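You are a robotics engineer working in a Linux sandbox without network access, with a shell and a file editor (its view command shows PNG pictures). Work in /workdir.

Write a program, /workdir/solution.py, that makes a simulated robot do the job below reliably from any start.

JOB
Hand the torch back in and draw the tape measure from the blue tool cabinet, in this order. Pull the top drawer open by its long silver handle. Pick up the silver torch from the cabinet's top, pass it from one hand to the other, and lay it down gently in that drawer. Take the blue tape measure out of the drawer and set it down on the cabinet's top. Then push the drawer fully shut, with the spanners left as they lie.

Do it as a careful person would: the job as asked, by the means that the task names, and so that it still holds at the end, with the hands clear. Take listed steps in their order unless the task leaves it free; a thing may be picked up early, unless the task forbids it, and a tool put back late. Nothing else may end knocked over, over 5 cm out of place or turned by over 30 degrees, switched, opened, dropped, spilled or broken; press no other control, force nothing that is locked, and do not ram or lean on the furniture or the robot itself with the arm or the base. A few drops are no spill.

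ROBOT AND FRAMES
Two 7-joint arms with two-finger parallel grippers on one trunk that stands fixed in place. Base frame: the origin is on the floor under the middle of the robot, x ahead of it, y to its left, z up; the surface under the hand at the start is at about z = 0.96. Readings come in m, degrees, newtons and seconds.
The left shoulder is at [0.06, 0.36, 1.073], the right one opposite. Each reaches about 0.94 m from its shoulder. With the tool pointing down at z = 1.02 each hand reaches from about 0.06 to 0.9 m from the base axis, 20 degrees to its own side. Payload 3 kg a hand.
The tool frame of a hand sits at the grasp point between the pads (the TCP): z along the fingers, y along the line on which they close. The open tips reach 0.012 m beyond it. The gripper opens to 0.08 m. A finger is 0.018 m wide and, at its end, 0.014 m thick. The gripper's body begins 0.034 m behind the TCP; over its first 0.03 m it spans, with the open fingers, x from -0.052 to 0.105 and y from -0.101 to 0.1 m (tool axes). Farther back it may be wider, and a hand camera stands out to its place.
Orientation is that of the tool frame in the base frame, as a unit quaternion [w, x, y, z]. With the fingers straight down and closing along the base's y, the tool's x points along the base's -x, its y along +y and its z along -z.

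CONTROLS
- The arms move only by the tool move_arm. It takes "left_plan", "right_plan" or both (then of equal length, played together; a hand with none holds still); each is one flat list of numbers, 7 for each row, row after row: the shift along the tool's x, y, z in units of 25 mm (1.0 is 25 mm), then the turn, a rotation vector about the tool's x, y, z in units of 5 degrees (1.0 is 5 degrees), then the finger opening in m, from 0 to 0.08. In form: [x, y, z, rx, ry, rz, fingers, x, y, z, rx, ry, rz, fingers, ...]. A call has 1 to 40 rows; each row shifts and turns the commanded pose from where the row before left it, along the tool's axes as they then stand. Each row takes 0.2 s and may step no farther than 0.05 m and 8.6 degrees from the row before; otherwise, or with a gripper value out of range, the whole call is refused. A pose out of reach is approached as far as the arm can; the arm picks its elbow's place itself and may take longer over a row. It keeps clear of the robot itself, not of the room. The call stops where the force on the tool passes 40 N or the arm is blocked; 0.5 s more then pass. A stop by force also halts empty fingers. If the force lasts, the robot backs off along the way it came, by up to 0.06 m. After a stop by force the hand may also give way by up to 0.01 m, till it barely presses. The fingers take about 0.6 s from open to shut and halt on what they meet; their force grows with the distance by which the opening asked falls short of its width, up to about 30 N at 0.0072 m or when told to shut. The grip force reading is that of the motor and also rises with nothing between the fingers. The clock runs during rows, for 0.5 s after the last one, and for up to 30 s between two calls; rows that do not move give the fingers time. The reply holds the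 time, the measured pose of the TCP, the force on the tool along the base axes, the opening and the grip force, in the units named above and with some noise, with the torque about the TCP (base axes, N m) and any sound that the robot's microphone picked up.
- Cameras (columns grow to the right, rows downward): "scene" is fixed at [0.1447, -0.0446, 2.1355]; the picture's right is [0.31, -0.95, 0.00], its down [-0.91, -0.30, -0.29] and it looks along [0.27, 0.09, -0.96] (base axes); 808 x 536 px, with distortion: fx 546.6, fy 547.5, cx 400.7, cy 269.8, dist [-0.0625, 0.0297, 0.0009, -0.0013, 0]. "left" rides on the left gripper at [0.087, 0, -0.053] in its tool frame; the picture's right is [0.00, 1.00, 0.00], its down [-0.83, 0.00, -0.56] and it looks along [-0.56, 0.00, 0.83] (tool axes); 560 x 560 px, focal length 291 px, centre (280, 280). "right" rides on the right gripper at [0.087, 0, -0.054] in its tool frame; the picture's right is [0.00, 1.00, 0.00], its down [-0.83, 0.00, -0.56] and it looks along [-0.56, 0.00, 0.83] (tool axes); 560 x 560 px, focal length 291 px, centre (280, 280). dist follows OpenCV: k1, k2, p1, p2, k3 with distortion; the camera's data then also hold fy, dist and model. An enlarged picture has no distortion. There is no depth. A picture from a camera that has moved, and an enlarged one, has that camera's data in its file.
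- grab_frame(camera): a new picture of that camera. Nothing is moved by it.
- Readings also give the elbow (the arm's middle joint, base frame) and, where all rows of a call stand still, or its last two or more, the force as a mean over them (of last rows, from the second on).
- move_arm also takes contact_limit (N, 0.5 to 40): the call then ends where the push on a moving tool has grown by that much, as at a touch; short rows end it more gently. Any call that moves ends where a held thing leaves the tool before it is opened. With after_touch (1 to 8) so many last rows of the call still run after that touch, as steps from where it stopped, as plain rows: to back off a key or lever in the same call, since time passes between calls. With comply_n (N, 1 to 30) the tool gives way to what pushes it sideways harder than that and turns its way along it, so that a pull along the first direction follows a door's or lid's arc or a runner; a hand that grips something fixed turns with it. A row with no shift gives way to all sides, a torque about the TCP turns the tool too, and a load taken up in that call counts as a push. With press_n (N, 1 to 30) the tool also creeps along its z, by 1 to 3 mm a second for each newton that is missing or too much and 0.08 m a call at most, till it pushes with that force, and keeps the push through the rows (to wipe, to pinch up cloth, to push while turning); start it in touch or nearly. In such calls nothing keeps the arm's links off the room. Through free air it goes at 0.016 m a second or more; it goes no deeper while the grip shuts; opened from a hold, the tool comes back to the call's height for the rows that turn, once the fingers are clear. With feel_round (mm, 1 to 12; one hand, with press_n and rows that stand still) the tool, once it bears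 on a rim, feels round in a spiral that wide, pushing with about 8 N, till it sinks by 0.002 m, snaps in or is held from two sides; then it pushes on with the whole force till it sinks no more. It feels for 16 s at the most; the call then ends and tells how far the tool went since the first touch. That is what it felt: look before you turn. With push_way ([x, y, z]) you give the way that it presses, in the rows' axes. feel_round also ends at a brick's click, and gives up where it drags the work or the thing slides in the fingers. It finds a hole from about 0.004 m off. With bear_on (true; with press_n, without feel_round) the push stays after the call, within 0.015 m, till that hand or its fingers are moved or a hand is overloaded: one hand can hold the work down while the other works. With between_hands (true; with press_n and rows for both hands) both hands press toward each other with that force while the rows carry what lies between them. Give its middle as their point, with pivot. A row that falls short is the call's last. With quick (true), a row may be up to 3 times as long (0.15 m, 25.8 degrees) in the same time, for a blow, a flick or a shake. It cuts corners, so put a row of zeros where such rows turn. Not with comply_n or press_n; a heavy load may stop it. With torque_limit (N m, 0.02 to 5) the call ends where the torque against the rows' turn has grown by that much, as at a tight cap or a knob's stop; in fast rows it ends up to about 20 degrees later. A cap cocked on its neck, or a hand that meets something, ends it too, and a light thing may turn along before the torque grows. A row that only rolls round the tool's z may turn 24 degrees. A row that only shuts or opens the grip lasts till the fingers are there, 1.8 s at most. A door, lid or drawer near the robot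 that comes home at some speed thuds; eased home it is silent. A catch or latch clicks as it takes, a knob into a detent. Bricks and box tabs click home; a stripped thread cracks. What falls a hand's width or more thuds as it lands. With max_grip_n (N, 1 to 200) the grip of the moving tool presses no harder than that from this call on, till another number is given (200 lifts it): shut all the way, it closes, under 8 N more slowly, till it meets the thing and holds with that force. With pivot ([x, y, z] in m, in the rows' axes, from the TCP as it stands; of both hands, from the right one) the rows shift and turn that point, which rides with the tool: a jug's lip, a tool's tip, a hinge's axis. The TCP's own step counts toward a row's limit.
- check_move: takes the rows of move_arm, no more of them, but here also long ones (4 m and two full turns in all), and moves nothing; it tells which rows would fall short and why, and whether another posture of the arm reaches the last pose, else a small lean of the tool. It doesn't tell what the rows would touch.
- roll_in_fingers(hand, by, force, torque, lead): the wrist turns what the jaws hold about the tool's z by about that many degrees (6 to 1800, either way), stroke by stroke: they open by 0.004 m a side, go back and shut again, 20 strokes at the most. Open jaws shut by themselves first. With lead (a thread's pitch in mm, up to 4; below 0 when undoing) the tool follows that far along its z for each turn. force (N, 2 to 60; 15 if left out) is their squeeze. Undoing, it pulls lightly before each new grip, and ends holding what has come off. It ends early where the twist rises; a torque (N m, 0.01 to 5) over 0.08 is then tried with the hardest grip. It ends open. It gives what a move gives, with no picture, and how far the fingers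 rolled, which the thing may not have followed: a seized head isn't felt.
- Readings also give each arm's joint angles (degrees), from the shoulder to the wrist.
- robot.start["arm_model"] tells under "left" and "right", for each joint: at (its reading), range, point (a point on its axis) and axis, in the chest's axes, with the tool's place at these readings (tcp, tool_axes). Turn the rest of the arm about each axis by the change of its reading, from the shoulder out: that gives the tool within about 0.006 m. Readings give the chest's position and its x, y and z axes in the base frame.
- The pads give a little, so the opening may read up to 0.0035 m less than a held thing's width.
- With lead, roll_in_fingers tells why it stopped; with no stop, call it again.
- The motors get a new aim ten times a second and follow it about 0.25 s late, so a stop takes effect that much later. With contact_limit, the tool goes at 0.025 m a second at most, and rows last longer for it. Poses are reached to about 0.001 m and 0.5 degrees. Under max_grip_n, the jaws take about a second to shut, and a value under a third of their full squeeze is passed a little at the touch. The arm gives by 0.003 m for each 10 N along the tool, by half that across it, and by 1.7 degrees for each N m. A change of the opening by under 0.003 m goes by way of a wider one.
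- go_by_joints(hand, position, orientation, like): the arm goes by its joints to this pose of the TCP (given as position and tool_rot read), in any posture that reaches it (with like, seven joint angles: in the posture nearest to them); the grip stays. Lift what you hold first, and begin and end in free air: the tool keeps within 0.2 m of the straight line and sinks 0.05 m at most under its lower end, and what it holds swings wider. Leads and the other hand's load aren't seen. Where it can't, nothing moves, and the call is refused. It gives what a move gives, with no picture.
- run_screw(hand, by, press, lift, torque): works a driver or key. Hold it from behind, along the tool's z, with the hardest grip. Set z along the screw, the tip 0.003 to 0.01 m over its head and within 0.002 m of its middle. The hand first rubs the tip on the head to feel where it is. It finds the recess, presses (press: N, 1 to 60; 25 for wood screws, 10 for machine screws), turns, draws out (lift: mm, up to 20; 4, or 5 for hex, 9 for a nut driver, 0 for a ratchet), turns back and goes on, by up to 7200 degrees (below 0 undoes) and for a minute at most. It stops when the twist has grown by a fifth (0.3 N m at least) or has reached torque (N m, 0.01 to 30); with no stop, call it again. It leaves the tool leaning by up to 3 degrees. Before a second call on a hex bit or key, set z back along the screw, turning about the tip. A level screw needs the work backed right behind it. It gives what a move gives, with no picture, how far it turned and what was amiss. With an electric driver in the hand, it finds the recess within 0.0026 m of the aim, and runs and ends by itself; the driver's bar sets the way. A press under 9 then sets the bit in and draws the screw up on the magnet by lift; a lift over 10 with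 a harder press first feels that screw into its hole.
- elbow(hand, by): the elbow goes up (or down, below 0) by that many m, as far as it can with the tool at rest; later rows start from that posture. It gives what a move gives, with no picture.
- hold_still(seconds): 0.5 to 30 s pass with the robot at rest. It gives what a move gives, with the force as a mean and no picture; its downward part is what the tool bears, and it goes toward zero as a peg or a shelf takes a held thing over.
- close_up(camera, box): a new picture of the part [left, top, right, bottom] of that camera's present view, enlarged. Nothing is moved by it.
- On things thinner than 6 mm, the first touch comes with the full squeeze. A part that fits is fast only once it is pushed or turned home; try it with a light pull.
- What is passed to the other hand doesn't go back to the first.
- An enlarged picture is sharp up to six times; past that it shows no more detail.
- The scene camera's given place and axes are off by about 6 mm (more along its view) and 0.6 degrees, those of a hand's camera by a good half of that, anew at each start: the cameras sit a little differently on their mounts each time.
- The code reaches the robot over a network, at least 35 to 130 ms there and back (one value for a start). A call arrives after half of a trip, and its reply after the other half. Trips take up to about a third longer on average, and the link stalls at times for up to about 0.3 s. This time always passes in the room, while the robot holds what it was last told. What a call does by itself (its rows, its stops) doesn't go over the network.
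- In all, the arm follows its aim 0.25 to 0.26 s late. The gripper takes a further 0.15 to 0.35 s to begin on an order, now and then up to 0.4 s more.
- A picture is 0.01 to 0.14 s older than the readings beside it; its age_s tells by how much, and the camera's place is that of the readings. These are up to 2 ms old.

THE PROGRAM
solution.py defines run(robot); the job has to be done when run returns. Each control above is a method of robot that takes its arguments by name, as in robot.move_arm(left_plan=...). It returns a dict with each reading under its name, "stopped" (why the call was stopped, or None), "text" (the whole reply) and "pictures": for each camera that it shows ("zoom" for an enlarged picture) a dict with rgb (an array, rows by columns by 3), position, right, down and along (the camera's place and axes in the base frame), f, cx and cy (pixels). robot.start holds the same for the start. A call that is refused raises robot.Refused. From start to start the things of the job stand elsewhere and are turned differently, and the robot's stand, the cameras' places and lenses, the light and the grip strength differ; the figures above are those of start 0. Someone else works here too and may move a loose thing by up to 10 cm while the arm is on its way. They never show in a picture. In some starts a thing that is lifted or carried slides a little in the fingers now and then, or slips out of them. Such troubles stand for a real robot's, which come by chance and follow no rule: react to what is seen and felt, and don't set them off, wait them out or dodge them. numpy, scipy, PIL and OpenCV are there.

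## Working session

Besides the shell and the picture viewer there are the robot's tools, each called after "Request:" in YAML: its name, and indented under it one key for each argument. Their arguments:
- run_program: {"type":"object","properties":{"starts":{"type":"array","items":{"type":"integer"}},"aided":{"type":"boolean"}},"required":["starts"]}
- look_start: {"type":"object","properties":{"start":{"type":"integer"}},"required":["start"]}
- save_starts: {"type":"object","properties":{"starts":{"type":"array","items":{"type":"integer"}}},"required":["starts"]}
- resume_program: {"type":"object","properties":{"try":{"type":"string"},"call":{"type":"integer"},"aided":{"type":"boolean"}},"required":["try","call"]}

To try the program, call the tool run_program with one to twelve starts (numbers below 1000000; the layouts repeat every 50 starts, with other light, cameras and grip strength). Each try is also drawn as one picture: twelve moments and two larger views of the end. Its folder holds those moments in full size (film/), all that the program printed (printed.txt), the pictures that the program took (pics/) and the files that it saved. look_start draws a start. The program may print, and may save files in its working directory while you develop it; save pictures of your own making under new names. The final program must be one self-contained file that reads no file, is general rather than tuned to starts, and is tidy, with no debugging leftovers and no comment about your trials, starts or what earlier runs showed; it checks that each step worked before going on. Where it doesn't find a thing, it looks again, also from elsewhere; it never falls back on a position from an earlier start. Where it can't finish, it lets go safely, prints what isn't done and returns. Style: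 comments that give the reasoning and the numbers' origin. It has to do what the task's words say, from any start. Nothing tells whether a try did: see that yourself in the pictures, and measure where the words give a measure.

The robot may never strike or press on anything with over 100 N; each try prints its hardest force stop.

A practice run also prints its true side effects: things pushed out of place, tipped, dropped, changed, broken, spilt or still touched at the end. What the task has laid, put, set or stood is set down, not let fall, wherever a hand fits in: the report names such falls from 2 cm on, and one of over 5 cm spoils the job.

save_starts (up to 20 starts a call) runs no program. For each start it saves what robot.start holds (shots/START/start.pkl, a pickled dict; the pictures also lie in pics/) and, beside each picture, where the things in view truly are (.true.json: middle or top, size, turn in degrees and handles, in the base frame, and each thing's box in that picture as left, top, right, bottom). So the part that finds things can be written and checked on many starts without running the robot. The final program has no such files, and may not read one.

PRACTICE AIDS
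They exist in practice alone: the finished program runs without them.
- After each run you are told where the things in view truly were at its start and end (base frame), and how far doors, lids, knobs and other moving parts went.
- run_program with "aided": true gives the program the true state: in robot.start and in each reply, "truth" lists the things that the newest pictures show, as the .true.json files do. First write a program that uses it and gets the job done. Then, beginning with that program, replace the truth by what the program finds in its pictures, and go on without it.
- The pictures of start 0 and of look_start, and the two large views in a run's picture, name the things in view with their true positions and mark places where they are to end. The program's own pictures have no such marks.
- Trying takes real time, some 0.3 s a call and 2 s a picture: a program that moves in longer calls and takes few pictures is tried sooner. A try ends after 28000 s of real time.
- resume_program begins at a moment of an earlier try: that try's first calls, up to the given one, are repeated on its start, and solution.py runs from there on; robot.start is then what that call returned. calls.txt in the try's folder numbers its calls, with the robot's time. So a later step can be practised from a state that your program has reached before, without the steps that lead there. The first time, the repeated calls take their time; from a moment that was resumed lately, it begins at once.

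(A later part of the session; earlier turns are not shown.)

View /workdir/runs/038_start98/film.png

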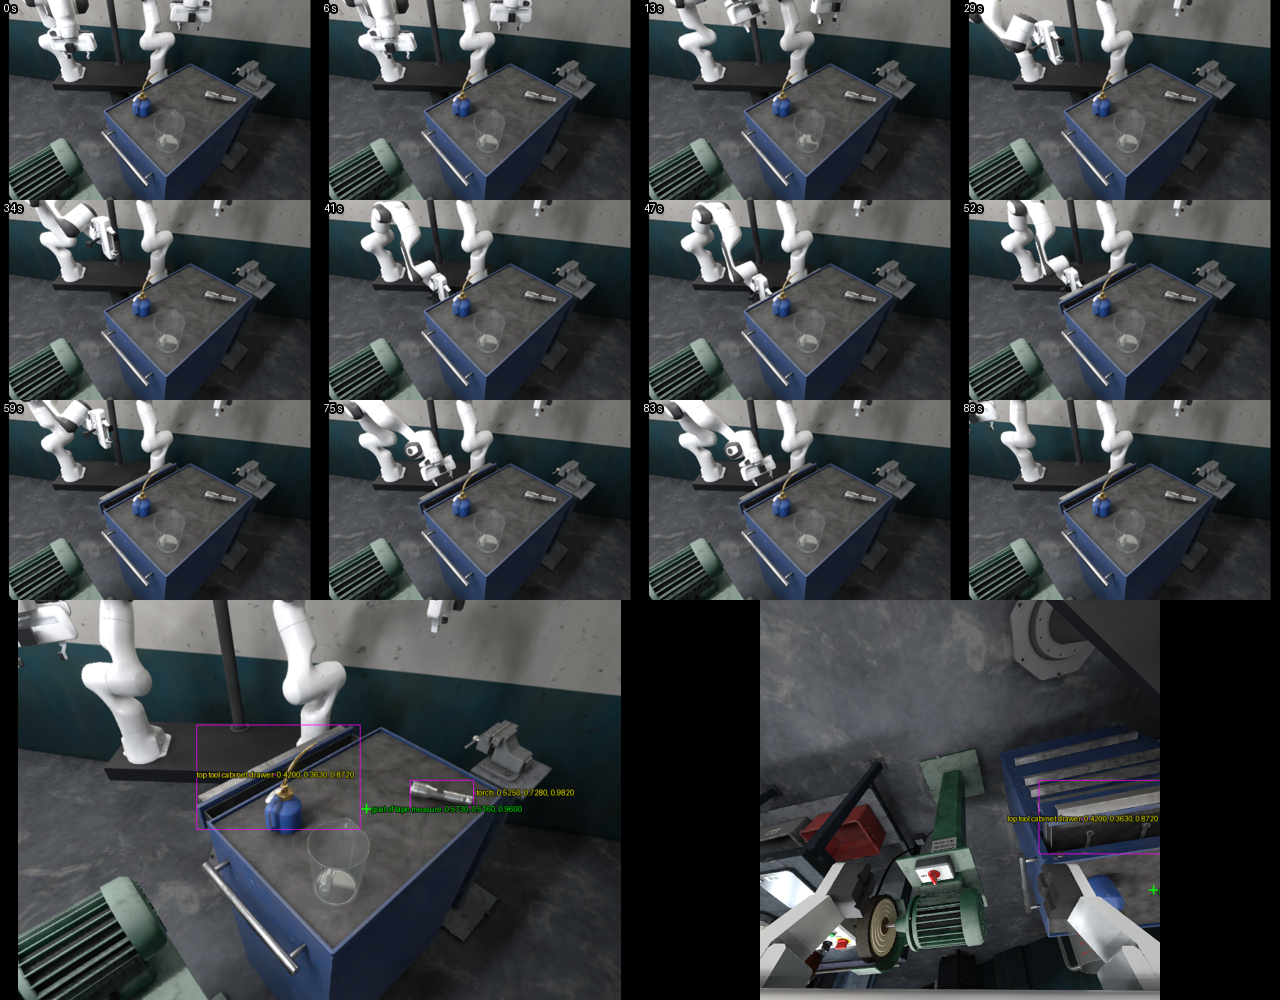

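Request:
run_program:
  starts: [51829,64826,33108,71029,83408,24977,2513,36139,9959,92880,6432,76985]
  aided: true

```text
start 51829: the program ran to its end; ended at 275 s after 131 calls; force stops 0; side effects: none; picture: runs/051_start51829/film.png
truly, at the start (base frame, m): top tool cabinet drawer middle [0.671, 0.01, 0.872], slid to 0.0 (shut 0.0, open 0.375); torch middle [0.672, 0.154, 0.982], turned 86.0 degrees; tool cabinet top top [0.77, 0.01, 0.96], turned -90.0 degrees; oil can middle [0.67, -0.225, 1.053], turned -80.0 degrees; measuring jug middle [0.9, -0.23, 1.032], turned -60.0 degrees
truly, at the end (base frame, m): top tool cabinet drawer middle [0.671, 0.01, 0.872], slid to 0.0 (shut 0.0, open 0.375); torch middle [0.678, 0.102, 0.872], turned -178.0 degrees; tape measure middle [0.725, 0.009, 0.993], turned 155.0 degrees; tool cabinet top top [0.77, 0.01, 0.96], turned -90.0 degrees; polisher switch middle [0.565, -0.67, 0.933], turned to 0.0 degrees (shut 0.0, open 90.0)
truly, parts that move: top tool cabinet drawer slides from 0 (shut) to 375 (open) mm: 0 at the start, 0 to 367.6 on the way, 0 at the end; polisher switch turns from 0 (shut) to 90 (open) degrees: 0 at the start, 0 to 0 on the way, 0 at the end

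start 64826: the program ran to its end; ended at 258 s after 124 calls; force stops 0; side effects: none; picture: runs/051_start64826/film.png
truly, at the start (base frame, m): top tool cabinet drawer middle [0.621, 0.01, 0.872], slid to 0.0 (shut 0.0, open 0.375); torch middle [0.65, 0.135, 0.982], turned -125.0 degrees; tool cabinet top top [0.72, 0.01, 0.96], turned -90.0 degrees; oil can middle [0.62, -0.145, 1.053], turned -80.0 degrees; measuring jug middle [0.85, -0.23, 1.032], turned -60.0 degrees
truly, at the end (base frame, m): top tool cabinet drawer middle [0.621, 0.01, 0.872], slid to -0.0 (shut 0.0, open 0.375); torch middle [0.688, 0.104, 0.872], turned 5.0 degrees; tape measure middle [0.671, 0.032, 0.993], turned -149.0 degrees; tool cabinet top top [0.72, 0.01, 0.96], turned -90.0 degrees; polisher switch middle [0.515, -0.67, 0.933], turned to 0.0 degrees (shut 0.0, open 90.0)
truly, parts that move: top tool cabinet drawer slides from 0 (shut) to 375 (open) mm: 0 at the start, 0 to 325.4 on the way, -0 at the end; polisher switch turns from 0 (shut) to 90 (open) degrees: 0 at the start, 0 to 0 on the way, 0 at the end

start 33108: the program ran to its end; ended at 338 s after 166 calls; force stops 0; side effects: none; picture: runs/051_start33108/film.png
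truly, at the start (base frame, m): top tool cabinet drawer middle [0.571, 0.06, 0.872], slid to -0.0 (shut 0.0, open 0.375); torch middle [0.764, 0.035, 0.982], turned -119.0 degrees; tool cabinet top top [0.67, 0.06, 0.96], turned -90.0 degrees; oil can middle [0.57, -0.178, 1.053], turned -80.0 degrees; measuring jug middle [0.8, -0.18, 1.032], turned -60.0 degrees
truly, at the end (base frame, m): top tool cabinet drawer middle [0.571, 0.06, 0.872], slid to 0.0 (shut 0.0, open 0.375); torch middle [0.617, 0.146, 0.872], turned -18.0 degrees; tape measure middle [0.624, 0.062, 0.993], turned 43.0 degrees; tool cabinet top top [0.67, 0.06, 0.96], turned -90.0 degrees; polisher switch middle [0.465, -0.62, 0.933], turned to 0.0 degrees (shut 0.0, open 90.0)
truly, parts that move: top tool cabinet drawer slides from 0 (shut) to 375 (open) mm: -0 at the start, -0 to 281.9 on the way, 0 at the end; polisher switch turns from 0 (shut) to 90 (open) degrees: 0 at the start, 0 to 0 on the way, 0 at the end

start 71029: the program ran to its end; ended at 337 s after 176 calls; force stops 0; side effects: none; picture: runs/051_start71029/film.png
truly, at the start (base frame, m): top tool cabinet drawer middle [0.671, 0.01, 0.872], slid to 0.0 (shut 0.0, open 0.375); torch middle [0.672, 0.154, 0.982], turned 86.0 degrees; tool cabinet top top [0.77, 0.01, 0.96], turned -90.0 degrees; oil can middle [0.67, -0.225, 1.053], turned -80.0 degrees; measuring jug middle [0.9, -0.23, 1.032], turned -60.0 degrees
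truly, at the end (base frame, m): top tool cabinet drawer middle [0.671, 0.01, 0.872], slid to -0.0 (shut 0.0, open 0.375); torch middle [0.692, 0.093, 0.868], turned 179.0 degrees; tape measure middle [0.729, 0.008, 0.993], turned 161.0 degrees; tool cabinet top top [0.77, 0.01, 0.96], turned -90.0 degrees; polisher switch middle [0.565, -0.67, 0.933], turned to 0.0 degrees (shut 0.0, open 90.0)
truly, parts that move: top tool cabinet drawer slides from 0 (shut) to 375 (open) mm: 0 at the start, 0 to 369.1 on the way, -0 at the end; polisher switch turns from 0 (shut) to 90 (open) degrees: 0 at the start, 0 to 0 on the way, 0 at the end

start 83408: the program ran to its end; ended at 381 s after 194 calls; force stops 0; side effects: none; picture: runs/051_start83408/film.png
truly, at the start (base frame, m): top tool cabinet drawer middle [0.571, 0.06, 0.872], slid to -0.0 (shut 0.0, open 0.375); torch middle [0.764, 0.035, 0.982], turned -119.0 degrees; tool cabinet top top [0.67, 0.06, 0.96], turned -90.0 degrees; oil can middle [0.57, -0.178, 1.053], turned -80.0 degrees; measuring jug middle [0.8, -0.18, 1.032], turned -60.0 degrees
truly, at the end (base frame, m): top tool cabinet drawer middle [0.571, 0.06, 0.872], slid to 0.0 (shut 0.0, open 0.375); torch middle [0.639, 0.14, 0.871], turned 162.0 degrees; tape measure middle [0.621, 0.066, 0.993], turned 38.0 degrees; tool cabinet top top [0.67, 0.06, 0.96], turned -90.0 degrees; polisher switch middle [0.465, -0.62, 0.933], turned to 0.0 degrees (shut 0.0, open 90.0)
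truly, parts that move: top tool cabinet drawer slides from 0 (shut) to 375 (open) mm: -0 at the start, -0 to 279.2 on the way, 0 at the end; polisher switch turns from 0 (shut) to 90 (open) degrees: 0 at the start, 0 to 0 on the way, 0 at the end; second tool cabinet drawer slides from 0 (shut) to 375 (open) mm: 0 at the start, 0 to 0 on the way, 0 at the end; third tool cabinet drawer slides from 0 (shut) to 375 (open) mm: 0 at the start, 0 to 0 on the way, 0 at the end; fourth tool cabinet drawer slides from 0 (shut) to 375 (open) mm: 0 at the start, 0 to 0 on the way, 0 at the end

start 24977: the program ran to its end; ended at 208 s after 107 calls; force stops 0; side effects: none; picture: runs/051_start24977/film.png
truly, at the start (base frame, m): top tool cabinet drawer middle [0.571, 0.01, 0.872], slid to 0.0 (shut 0.0, open 0.375); torch middle [0.568, 0.257, 0.982], turned 101.0 degrees; tool cabinet top top [0.67, 0.01, 0.96], turned -90.0 degrees; oil can middle [0.631, -0.18, 1.053], turned -80.0 degrees; measuring jug middle [0.8, -0.23, 1.032], turned -60.0 degrees; second tool cabinet drawer middle [0.571, 0.01, 0.779], slid to 0.0 (shut 0.0, open 0.375)
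truly, at the end (base frame, m): top tool cabinet drawer middle [0.286, 0.01, 0.872], slid to 0.2849 (shut 0.0, open 0.375); torch middle [0.333, -0.077, 0.872], turned -11.0 degrees; top tool cabinet drawer inside top [0.376, 0.01, 0.852], turned -90.0 degrees; tool cabinet top top [0.67, 0.01, 0.96], turned -90.0 degrees; polisher switch middle [0.465, -0.67, 0.933], turned to 0.0 degrees (shut 0.0, open 90.0)
truly, parts that move: top tool cabinet drawer slides from 0 (shut) to 375 (open) mm: 0 at the start, 0 to 284.9 on the way, 284.9 at the end; second tool cabinet drawer slides from 0 (shut) to 375 (open) mm: 0 at the start, 0 to 0 on the way, 0 at the end; vice screw bar turns from 0 (shut) to 200 (open) degrees: 0 at the start, 0 to 0 on the way, 0 at the end; vice jaw slides from 0 (shut) to 80 (open) mm: 0 at the start, 0 to 0 on the way, 0 at the end; polisher switch turns from 0 (shut) to 90 (open) degrees: 0 at the start, 0 to 0 on the way, 0 at the end

start 2513: the program ran to its end; ended at 370 s after 203 calls; force stops 0; side effects: none; picture: runs/051_start2513/film.png
truly, at the start (base frame, m): top tool cabinet drawer middle [0.671, 0.01, 0.872], slid to 0.0 (shut 0.0, open 0.375); torch middle [0.691, 0.266, 0.982], turned -37.0 degrees; tool cabinet top top [0.77, 0.01, 0.96], turned -90.0 degrees; oil can middle [0.601, -0.18, 1.053], turned -80.0 degrees; measuring jug middle [0.9, -0.23, 1.032], turned -60.0 degrees
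truly, at the end (base frame, m): top tool cabinet drawer middle [0.671, 0.01, 0.872], slid to 0.0 (shut 0.0, open 0.375); torch middle [0.679, 0.1, 0.874], turned 178.0 degrees; tape measure middle [0.725, 0.025, 0.993], turned 163.0 degrees; tool cabinet top top [0.77, 0.01, 0.96], turned -90.0 degrees; polisher switch middle [0.565, -0.67, 0.933], turned to 0.0 degrees (shut 0.0, open 90.0)
truly, parts that move: top tool cabinet drawer slides from 0 (shut) to 375 (open) mm: 0 at the start, 0 to 366.8 on the way, 0 at the end; second tool cabinet drawer slides from 0 (shut) to 375 (open) mm: 0 at the start, 0 to 0 on the way, 0 at the end; third tool cabinet drawer slides from 0 (shut) to 375 (open) mm: 0 at the start, 0 to 0 on the way, 0 at the end; fourth tool cabinet drawer slides from 0 (shut) to 375 (open) mm: 0 at the start, 0 to 0 on the way, 0 at the end; vice screw bar turns from 0 (shut) to 200 (open) degrees: 0 at the start, 0 to 0 on the way, 0 at the end; vice jaw slides from 0 (shut) to 80 (open) mm: 0 at the start, 0 to 0 on the way, 0 at the end; polisher switch turns from 0 (shut) to 90 (open) degrees: 0 at the start, 0 to 0 on the way, 0 at the end

start 36139: the program ran to its end; ended at 289 s after 136 calls; force stops 0; side effects: none; picture: runs/051_start36139/film.png
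truly, at the start (base frame, m): top tool cabinet drawer middle [0.721, 0.11, 0.872], slid to 0.0 (shut 0.0, open 0.375); torch middle [0.911, 0.309, 0.982], turned -110.0 degrees; tool cabinet top top [0.82, 0.11, 0.96], turned -90.0 degrees; oil can middle [0.661, -0.08, 1.053], turned -80.0 degrees
truly, at the end (base frame, m): top tool cabinet drawer middle [0.721, 0.11, 0.872], slid to 0.0 (shut 0.0, open 0.375); torch middle [0.727, 0.02, 0.872], turned -174.0 degrees; tape measure middle [0.776, 0.111, 0.993], turned 104.0 degrees; tool cabinet top top [0.82, 0.11, 0.96], turned -90.0 degrees; polisher switch middle [0.615, -0.57, 0.933], turned to 0.0 degrees (shut 0.0, open 90.0)
truly, parts that move: top tool cabinet drawer slides from 0 (shut) to 375 (open) mm: 0 at the start, 0 to 368.7 on the way, 0 at the end; second tool cabinet drawer slides from 0 (shut) to 375 (open) mm: 0 at the start, 0 to 0 on the way, 0 at the end; third tool cabinet drawer slides from 0 (shut) to 375 (open) mm: 0 at the start, 0 to 0 on the way, 0 at the end; fourth tool cabinet drawer slides from 0 (shut) to 375 (open) mm: 0 at the start, 0 to 0 on the way, 0 at the end; polisher switch turns from 0 (shut) to 90 (open) degrees: 0 at the start, 0 to 0 on the way, 0 at the end

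start 9959: the program ran to its end; ended at 313 s after 162 calls; force stops 0; side effects: none; picture: runs/051_start9959/film.png
truly, at the start (base frame, m): top tool cabinet drawer middle [0.621, 0.01, 0.872], slid to 0.0 (shut 0.0, open 0.375); torch middle [0.815, 0.11, 0.982], turned -146.0 degrees; tool cabinet top top [0.72, 0.01, 0.96], turned -90.0 degrees; oil can middle [0.62, -0.112, 1.053], turned -80.0 degrees; measuring jug middle [0.85, -0.23, 1.032], turned -60.0 degrees
truly, at the end (base frame, m): top tool cabinet drawer middle [0.621, 0.01, 0.872], slid to -0.0 (shut 0.0, open 0.375); torch middle [0.687, 0.104, 0.872], turned 5.0 degrees; tape measure middle [0.687, 0.059, 0.976], turned -73.0 degrees; tool cabinet top top [0.72, 0.01, 0.96], turned -90.0 degrees; polisher switch middle [0.515, -0.67, 0.933], turned to 0.0 degrees (shut 0.0, open 90.0)
truly, parts that move: top tool cabinet drawer slides from 0 (shut) to 375 (open) mm: 0 at the start, 0 to 329 on the way, -0 at the end; vice screw bar turns from 0 (shut) to 200 (open) degrees: 0 at the start, 0 to 0 on the way, 0 at the end; vice jaw slides from 0 (shut) to 80 (open) mm: 0 at the start, 0 to 0 on the way, 0 at the end; polisher switch turns from 0 (shut) to 90 (open) degrees: 0 at the start, 0 to 0 on the way, 0 at the end

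start 92880: the program ran to its end; ended at 272 s after 136 calls; force stops 0; side effects: none; picture: runs/051_start92880/film.png
truly, at the start (base frame, m): top tool cabinet drawer middle [0.517, -0.22, 0.872], slid to 0.0 (shut 0.0, open 0.375); torch middle [0.824, -0.123, 0.982], turned -23.0 degrees; tool cabinet top top [0.587, -0.29, 0.96], turned -135.0 degrees; oil can middle [0.429, -0.401, 1.053], turned -125.0 degrees; measuring jug middle [0.509, -0.551, 1.032], turned -105.0 degrees; second tool cabinet drawer middle [0.517, -0.22, 0.779], slid to 0.0 (shut 0.0, open 0.375)
truly, at the end (base frame, m): top tool cabinet drawer middle [0.517, -0.22, 0.872], slid to -0.0 (shut 0.0, open 0.375); torch middle [0.572, -0.168, 0.871], turned -45.0 degrees; tape measure middle [0.553, -0.26, 0.993], turned -88.0 degrees; tool cabinet top top [0.587, -0.29, 0.96], turned -135.0 degrees; measuring jug middle [0.509, -0.551, 1.032], turned -105.0 degrees; oil can middle [0.429, -0.401, 1.053], turned -125.0 degrees
truly, parts that move: top tool cabinet drawer slides from 0 (shut) to 375 (open) mm: 0 at the start, 0 to 368.5 on the way, -0 at the end; second tool cabinet drawer slides from 0 (shut) to 375 (open) mm: 0 at the start, 0 to 0 on the way, 0 at the end; third tool cabinet drawer slides from 0 (shut) to 375 (open) mm: 0 at the start, 0 to 0 on the way, 0 at the end; fourth tool cabinet drawer slides from 0 (shut) to 375 (open) mm: 0 at the start, 0 to 0 on the way, 0 at the end; vice jaw slides from 0 (shut) to 80 (open) mm: 0 at the start, 0 to 0 on the way, 0 at the end; vice screw bar turns from 0 (shut) to 200 (open) degrees: 0 at the start, 0 to 0 on the way, 0 at the end

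start 6432: the program ran to its end; ended at 268 s after 129 calls; force stops 0; side effects: none; picture: runs/051_start6432/film.png
truly, at the start (base frame, m): top tool cabinet drawer middle [0.671, 0.06, 0.872], slid to 0.0 (shut 0.0, open 0.375); torch middle [0.712, 0.194, 0.982], turned 26.0 degrees; tool cabinet top top [0.77, 0.06, 0.96], turned -90.0 degrees; oil can middle [0.633, -0.13, 1.053], turned -80.0 degrees
truly, at the end (base frame, m): top tool cabinet drawer middle [0.671, 0.06, 0.872], slid to 0.0 (shut 0.0, open 0.375); torch middle [0.776, -0.033, 0.872], turned 2.0 degrees; tape measure middle [0.676, 0.037, 0.993], turned -156.0 degrees; tool cabinet top top [0.77, 0.06, 0.96], turned -90.0 degrees; polisher switch middle [0.565, -0.62, 0.933], turned to 0.0 degrees (shut 0.0, open 90.0)
truly, parts that move: top tool cabinet drawer slides from 0 (shut) to 375 (open) mm: 0 at the start, 0 to 357.1 on the way, 0 at the end; second tool cabinet drawer slides from 0 (shut) to 375 (open) mm: 0 at the start, 0 to 0 on the way, 0 at the end; third tool cabinet drawer slides from 0 (shut) to 375 (open) mm: 0 at the start, 0 to 0 on the way, 0 at the end; fourth tool cabinet drawer slides from 0 (shut) to 375 (open) mm: 0 at the start, 0 to 0 on the way, 0 at the end; polisher switch turns from 0 (shut) to 90 (open) degrees: 0 at the start, 0 to 0 on the way, 0 at the end

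start 76985: the program ran to its end; ended at 305 s after 136 calls; force stops 0; side effects: none; picture: runs/051_start76985/film.png
truly, at the start (base frame, m): top tool cabinet drawer middle [0.621, 0.01, 0.872], slid to 0.0 (shut 0.0, open 0.375); torch middle [0.776, 0.088, 0.982], turned -31.0 degrees; tool cabinet top top [0.72, 0.01, 0.96], turned -90.0 degrees; oil can middle [0.551, -0.18, 1.053], turned -80.0 degrees; measuring jug middle [0.85, -0.23, 1.032], turned -60.0 degrees
truly, at the end (base frame, m): top tool cabinet drawer middle [0.621, 0.01, 0.872], slid to 0.0 (shut 0.0, open 0.375); torch middle [0.706, -0.08, 0.871], turned 169.0 degrees; tape measure middle [0.679, 0.007, 0.993], turned -10.0 degrees; tool cabinet top top [0.72, 0.01, 0.96], turned -90.0 degrees; polisher switch middle [0.515, -0.67, 0.933], turned to 0.0 degrees (shut 0.0, open 90.0)
truly, parts that move: top tool cabinet drawer slides from 0 (shut) to 375 (open) mm: 0 at the start, 0 to 328.3 on the way, 0 at the end; polisher switch turns from 0 (shut) to 90 (open) degrees: 0 at the start, 0 to 0 on the way, 0 at the end; vice screw bar turns from 0 (shut) to 200 (open) degrees: 0 at the start, 0 to 0 on the way, 0 at the end
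```

```bash
cd /workdir; dev/sm 51 | cut -c1-200; cat runs/051_start24977/res.txt; cat runs/051_start24977/printed.txt | tail -20
```

```text
== 051_start2513
   open 0.367 depth -0.059 lat -0.073 yaw -130 err [-0. 1.]
   #56 SLIP L [0.16 0.049 1.032]
   #81 SLIP L [0.103 0.17 1.032]
   #107 SLIP R [0.184 0.137 1.037]
== 051_start6432
   find_jug [0.354 -0.225 0.96 0.] q0.28 true [0.359 -0.236 1.032 -60.063 0.] 3.2s
   open 0.357 depth -0.257 lat 0.070 yaw -137 err [-2. -1.]
   cab [-1.21 4.18 -0.06] elbow-wall 0.33 wall 189
== 051_start9959
   open 0.329 depth -0.264 lat -0.170 yaw -106 err [-2. -2.]
   #99 SLIP L [-0.251 -0.174 0.914]
== 051_start24977
   open 0.277 depth 0.093 lat 0.103 yaw -7 err [1. 3.]
   PRINT Stopped: no hand could get hold of the tape where it lies. Not done: set the tape measure on the top; shut the drawer.
== 051_start33108
   open 0.256 depth 0.025 lat -0.247 yaw 61 err [-1. 2.]
   #101 t203 R n10 [-0.313 -0.183 0.916] [0. -90. 90.] w0.0241 F [0.3, 0.1, 0.3] T10 STOP10: touch
== 051_start36139
   open 0.369 depth 0.007 lat 0.076 yaw 106 err [2. -0.]
== 051_start51829
   open 0.368 depth 0.007 lat -0.073 yaw 143 err [0. 2.]
== 051_start64826
   open 0.325 depth -0.188 lat -0.228 yaw -180 err [-3. -1.]
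== 051_start71029
   open 0.369 depth 0.005 lat -0.071 yaw 143 err [-1. 2.]
   #66 SLIP L [0.136 0.197 1.061]
   #91 SLIP L [0.121 0.146 1.033]
== 051_start76985
   open 0.328 depth 0.040 lat 0.112 yaw -22 err [2. 1.]
== 051_start83408
   open 0.250 depth 0.035 lat -0.251 yaw 61 err [-0. 5.]
   #138 SLIP R [-0.091 -0.228 0.961]
   cab [3.75 -6.02 0.09] elbow-wall 0.40 wall 274
== 051_start92880
   open 0.368 depth -0.005 lat -0.102 yaw -43 err [-1. -4.]
   #112 REFUSED go_by_joints it found no way there; nothing moved
   #112 REFUSED go_by_joints it found no way there; nothing moved
   #112 REFUSED go_by_joints it found no way there; nothing moved
   #112 REFUSED go_by_joints it found no way there; nothing moved
   #112 REFUSED go_by_joints it found no way there; nothing moved
   #112 REFUSED go_by_joints it found no way there; nothing moved
   #112 REFUSED go_by_joints it found no way there; nothing moved
   #112 REFUSED go_by_joints it found no way there; nothing moved
   #122 t259 L n16 [-0.032 -0.2 0.916] [0. -90. -90.] w0.0238 F [1.5, 3.1, 0.7] T20 STOP16: touch
open 0.277 tape true depth 0.093 lat 0.103 yaw -7 err [1. 3.] spanners 3
PRINT Stopped: no hand could get hold of the tape where it lies.  Not done: set the tape measure on the top; shut the drawer.
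END
cab [ 0.7   1.7  -0.31] elbow-wall 0.34 wall 193
```

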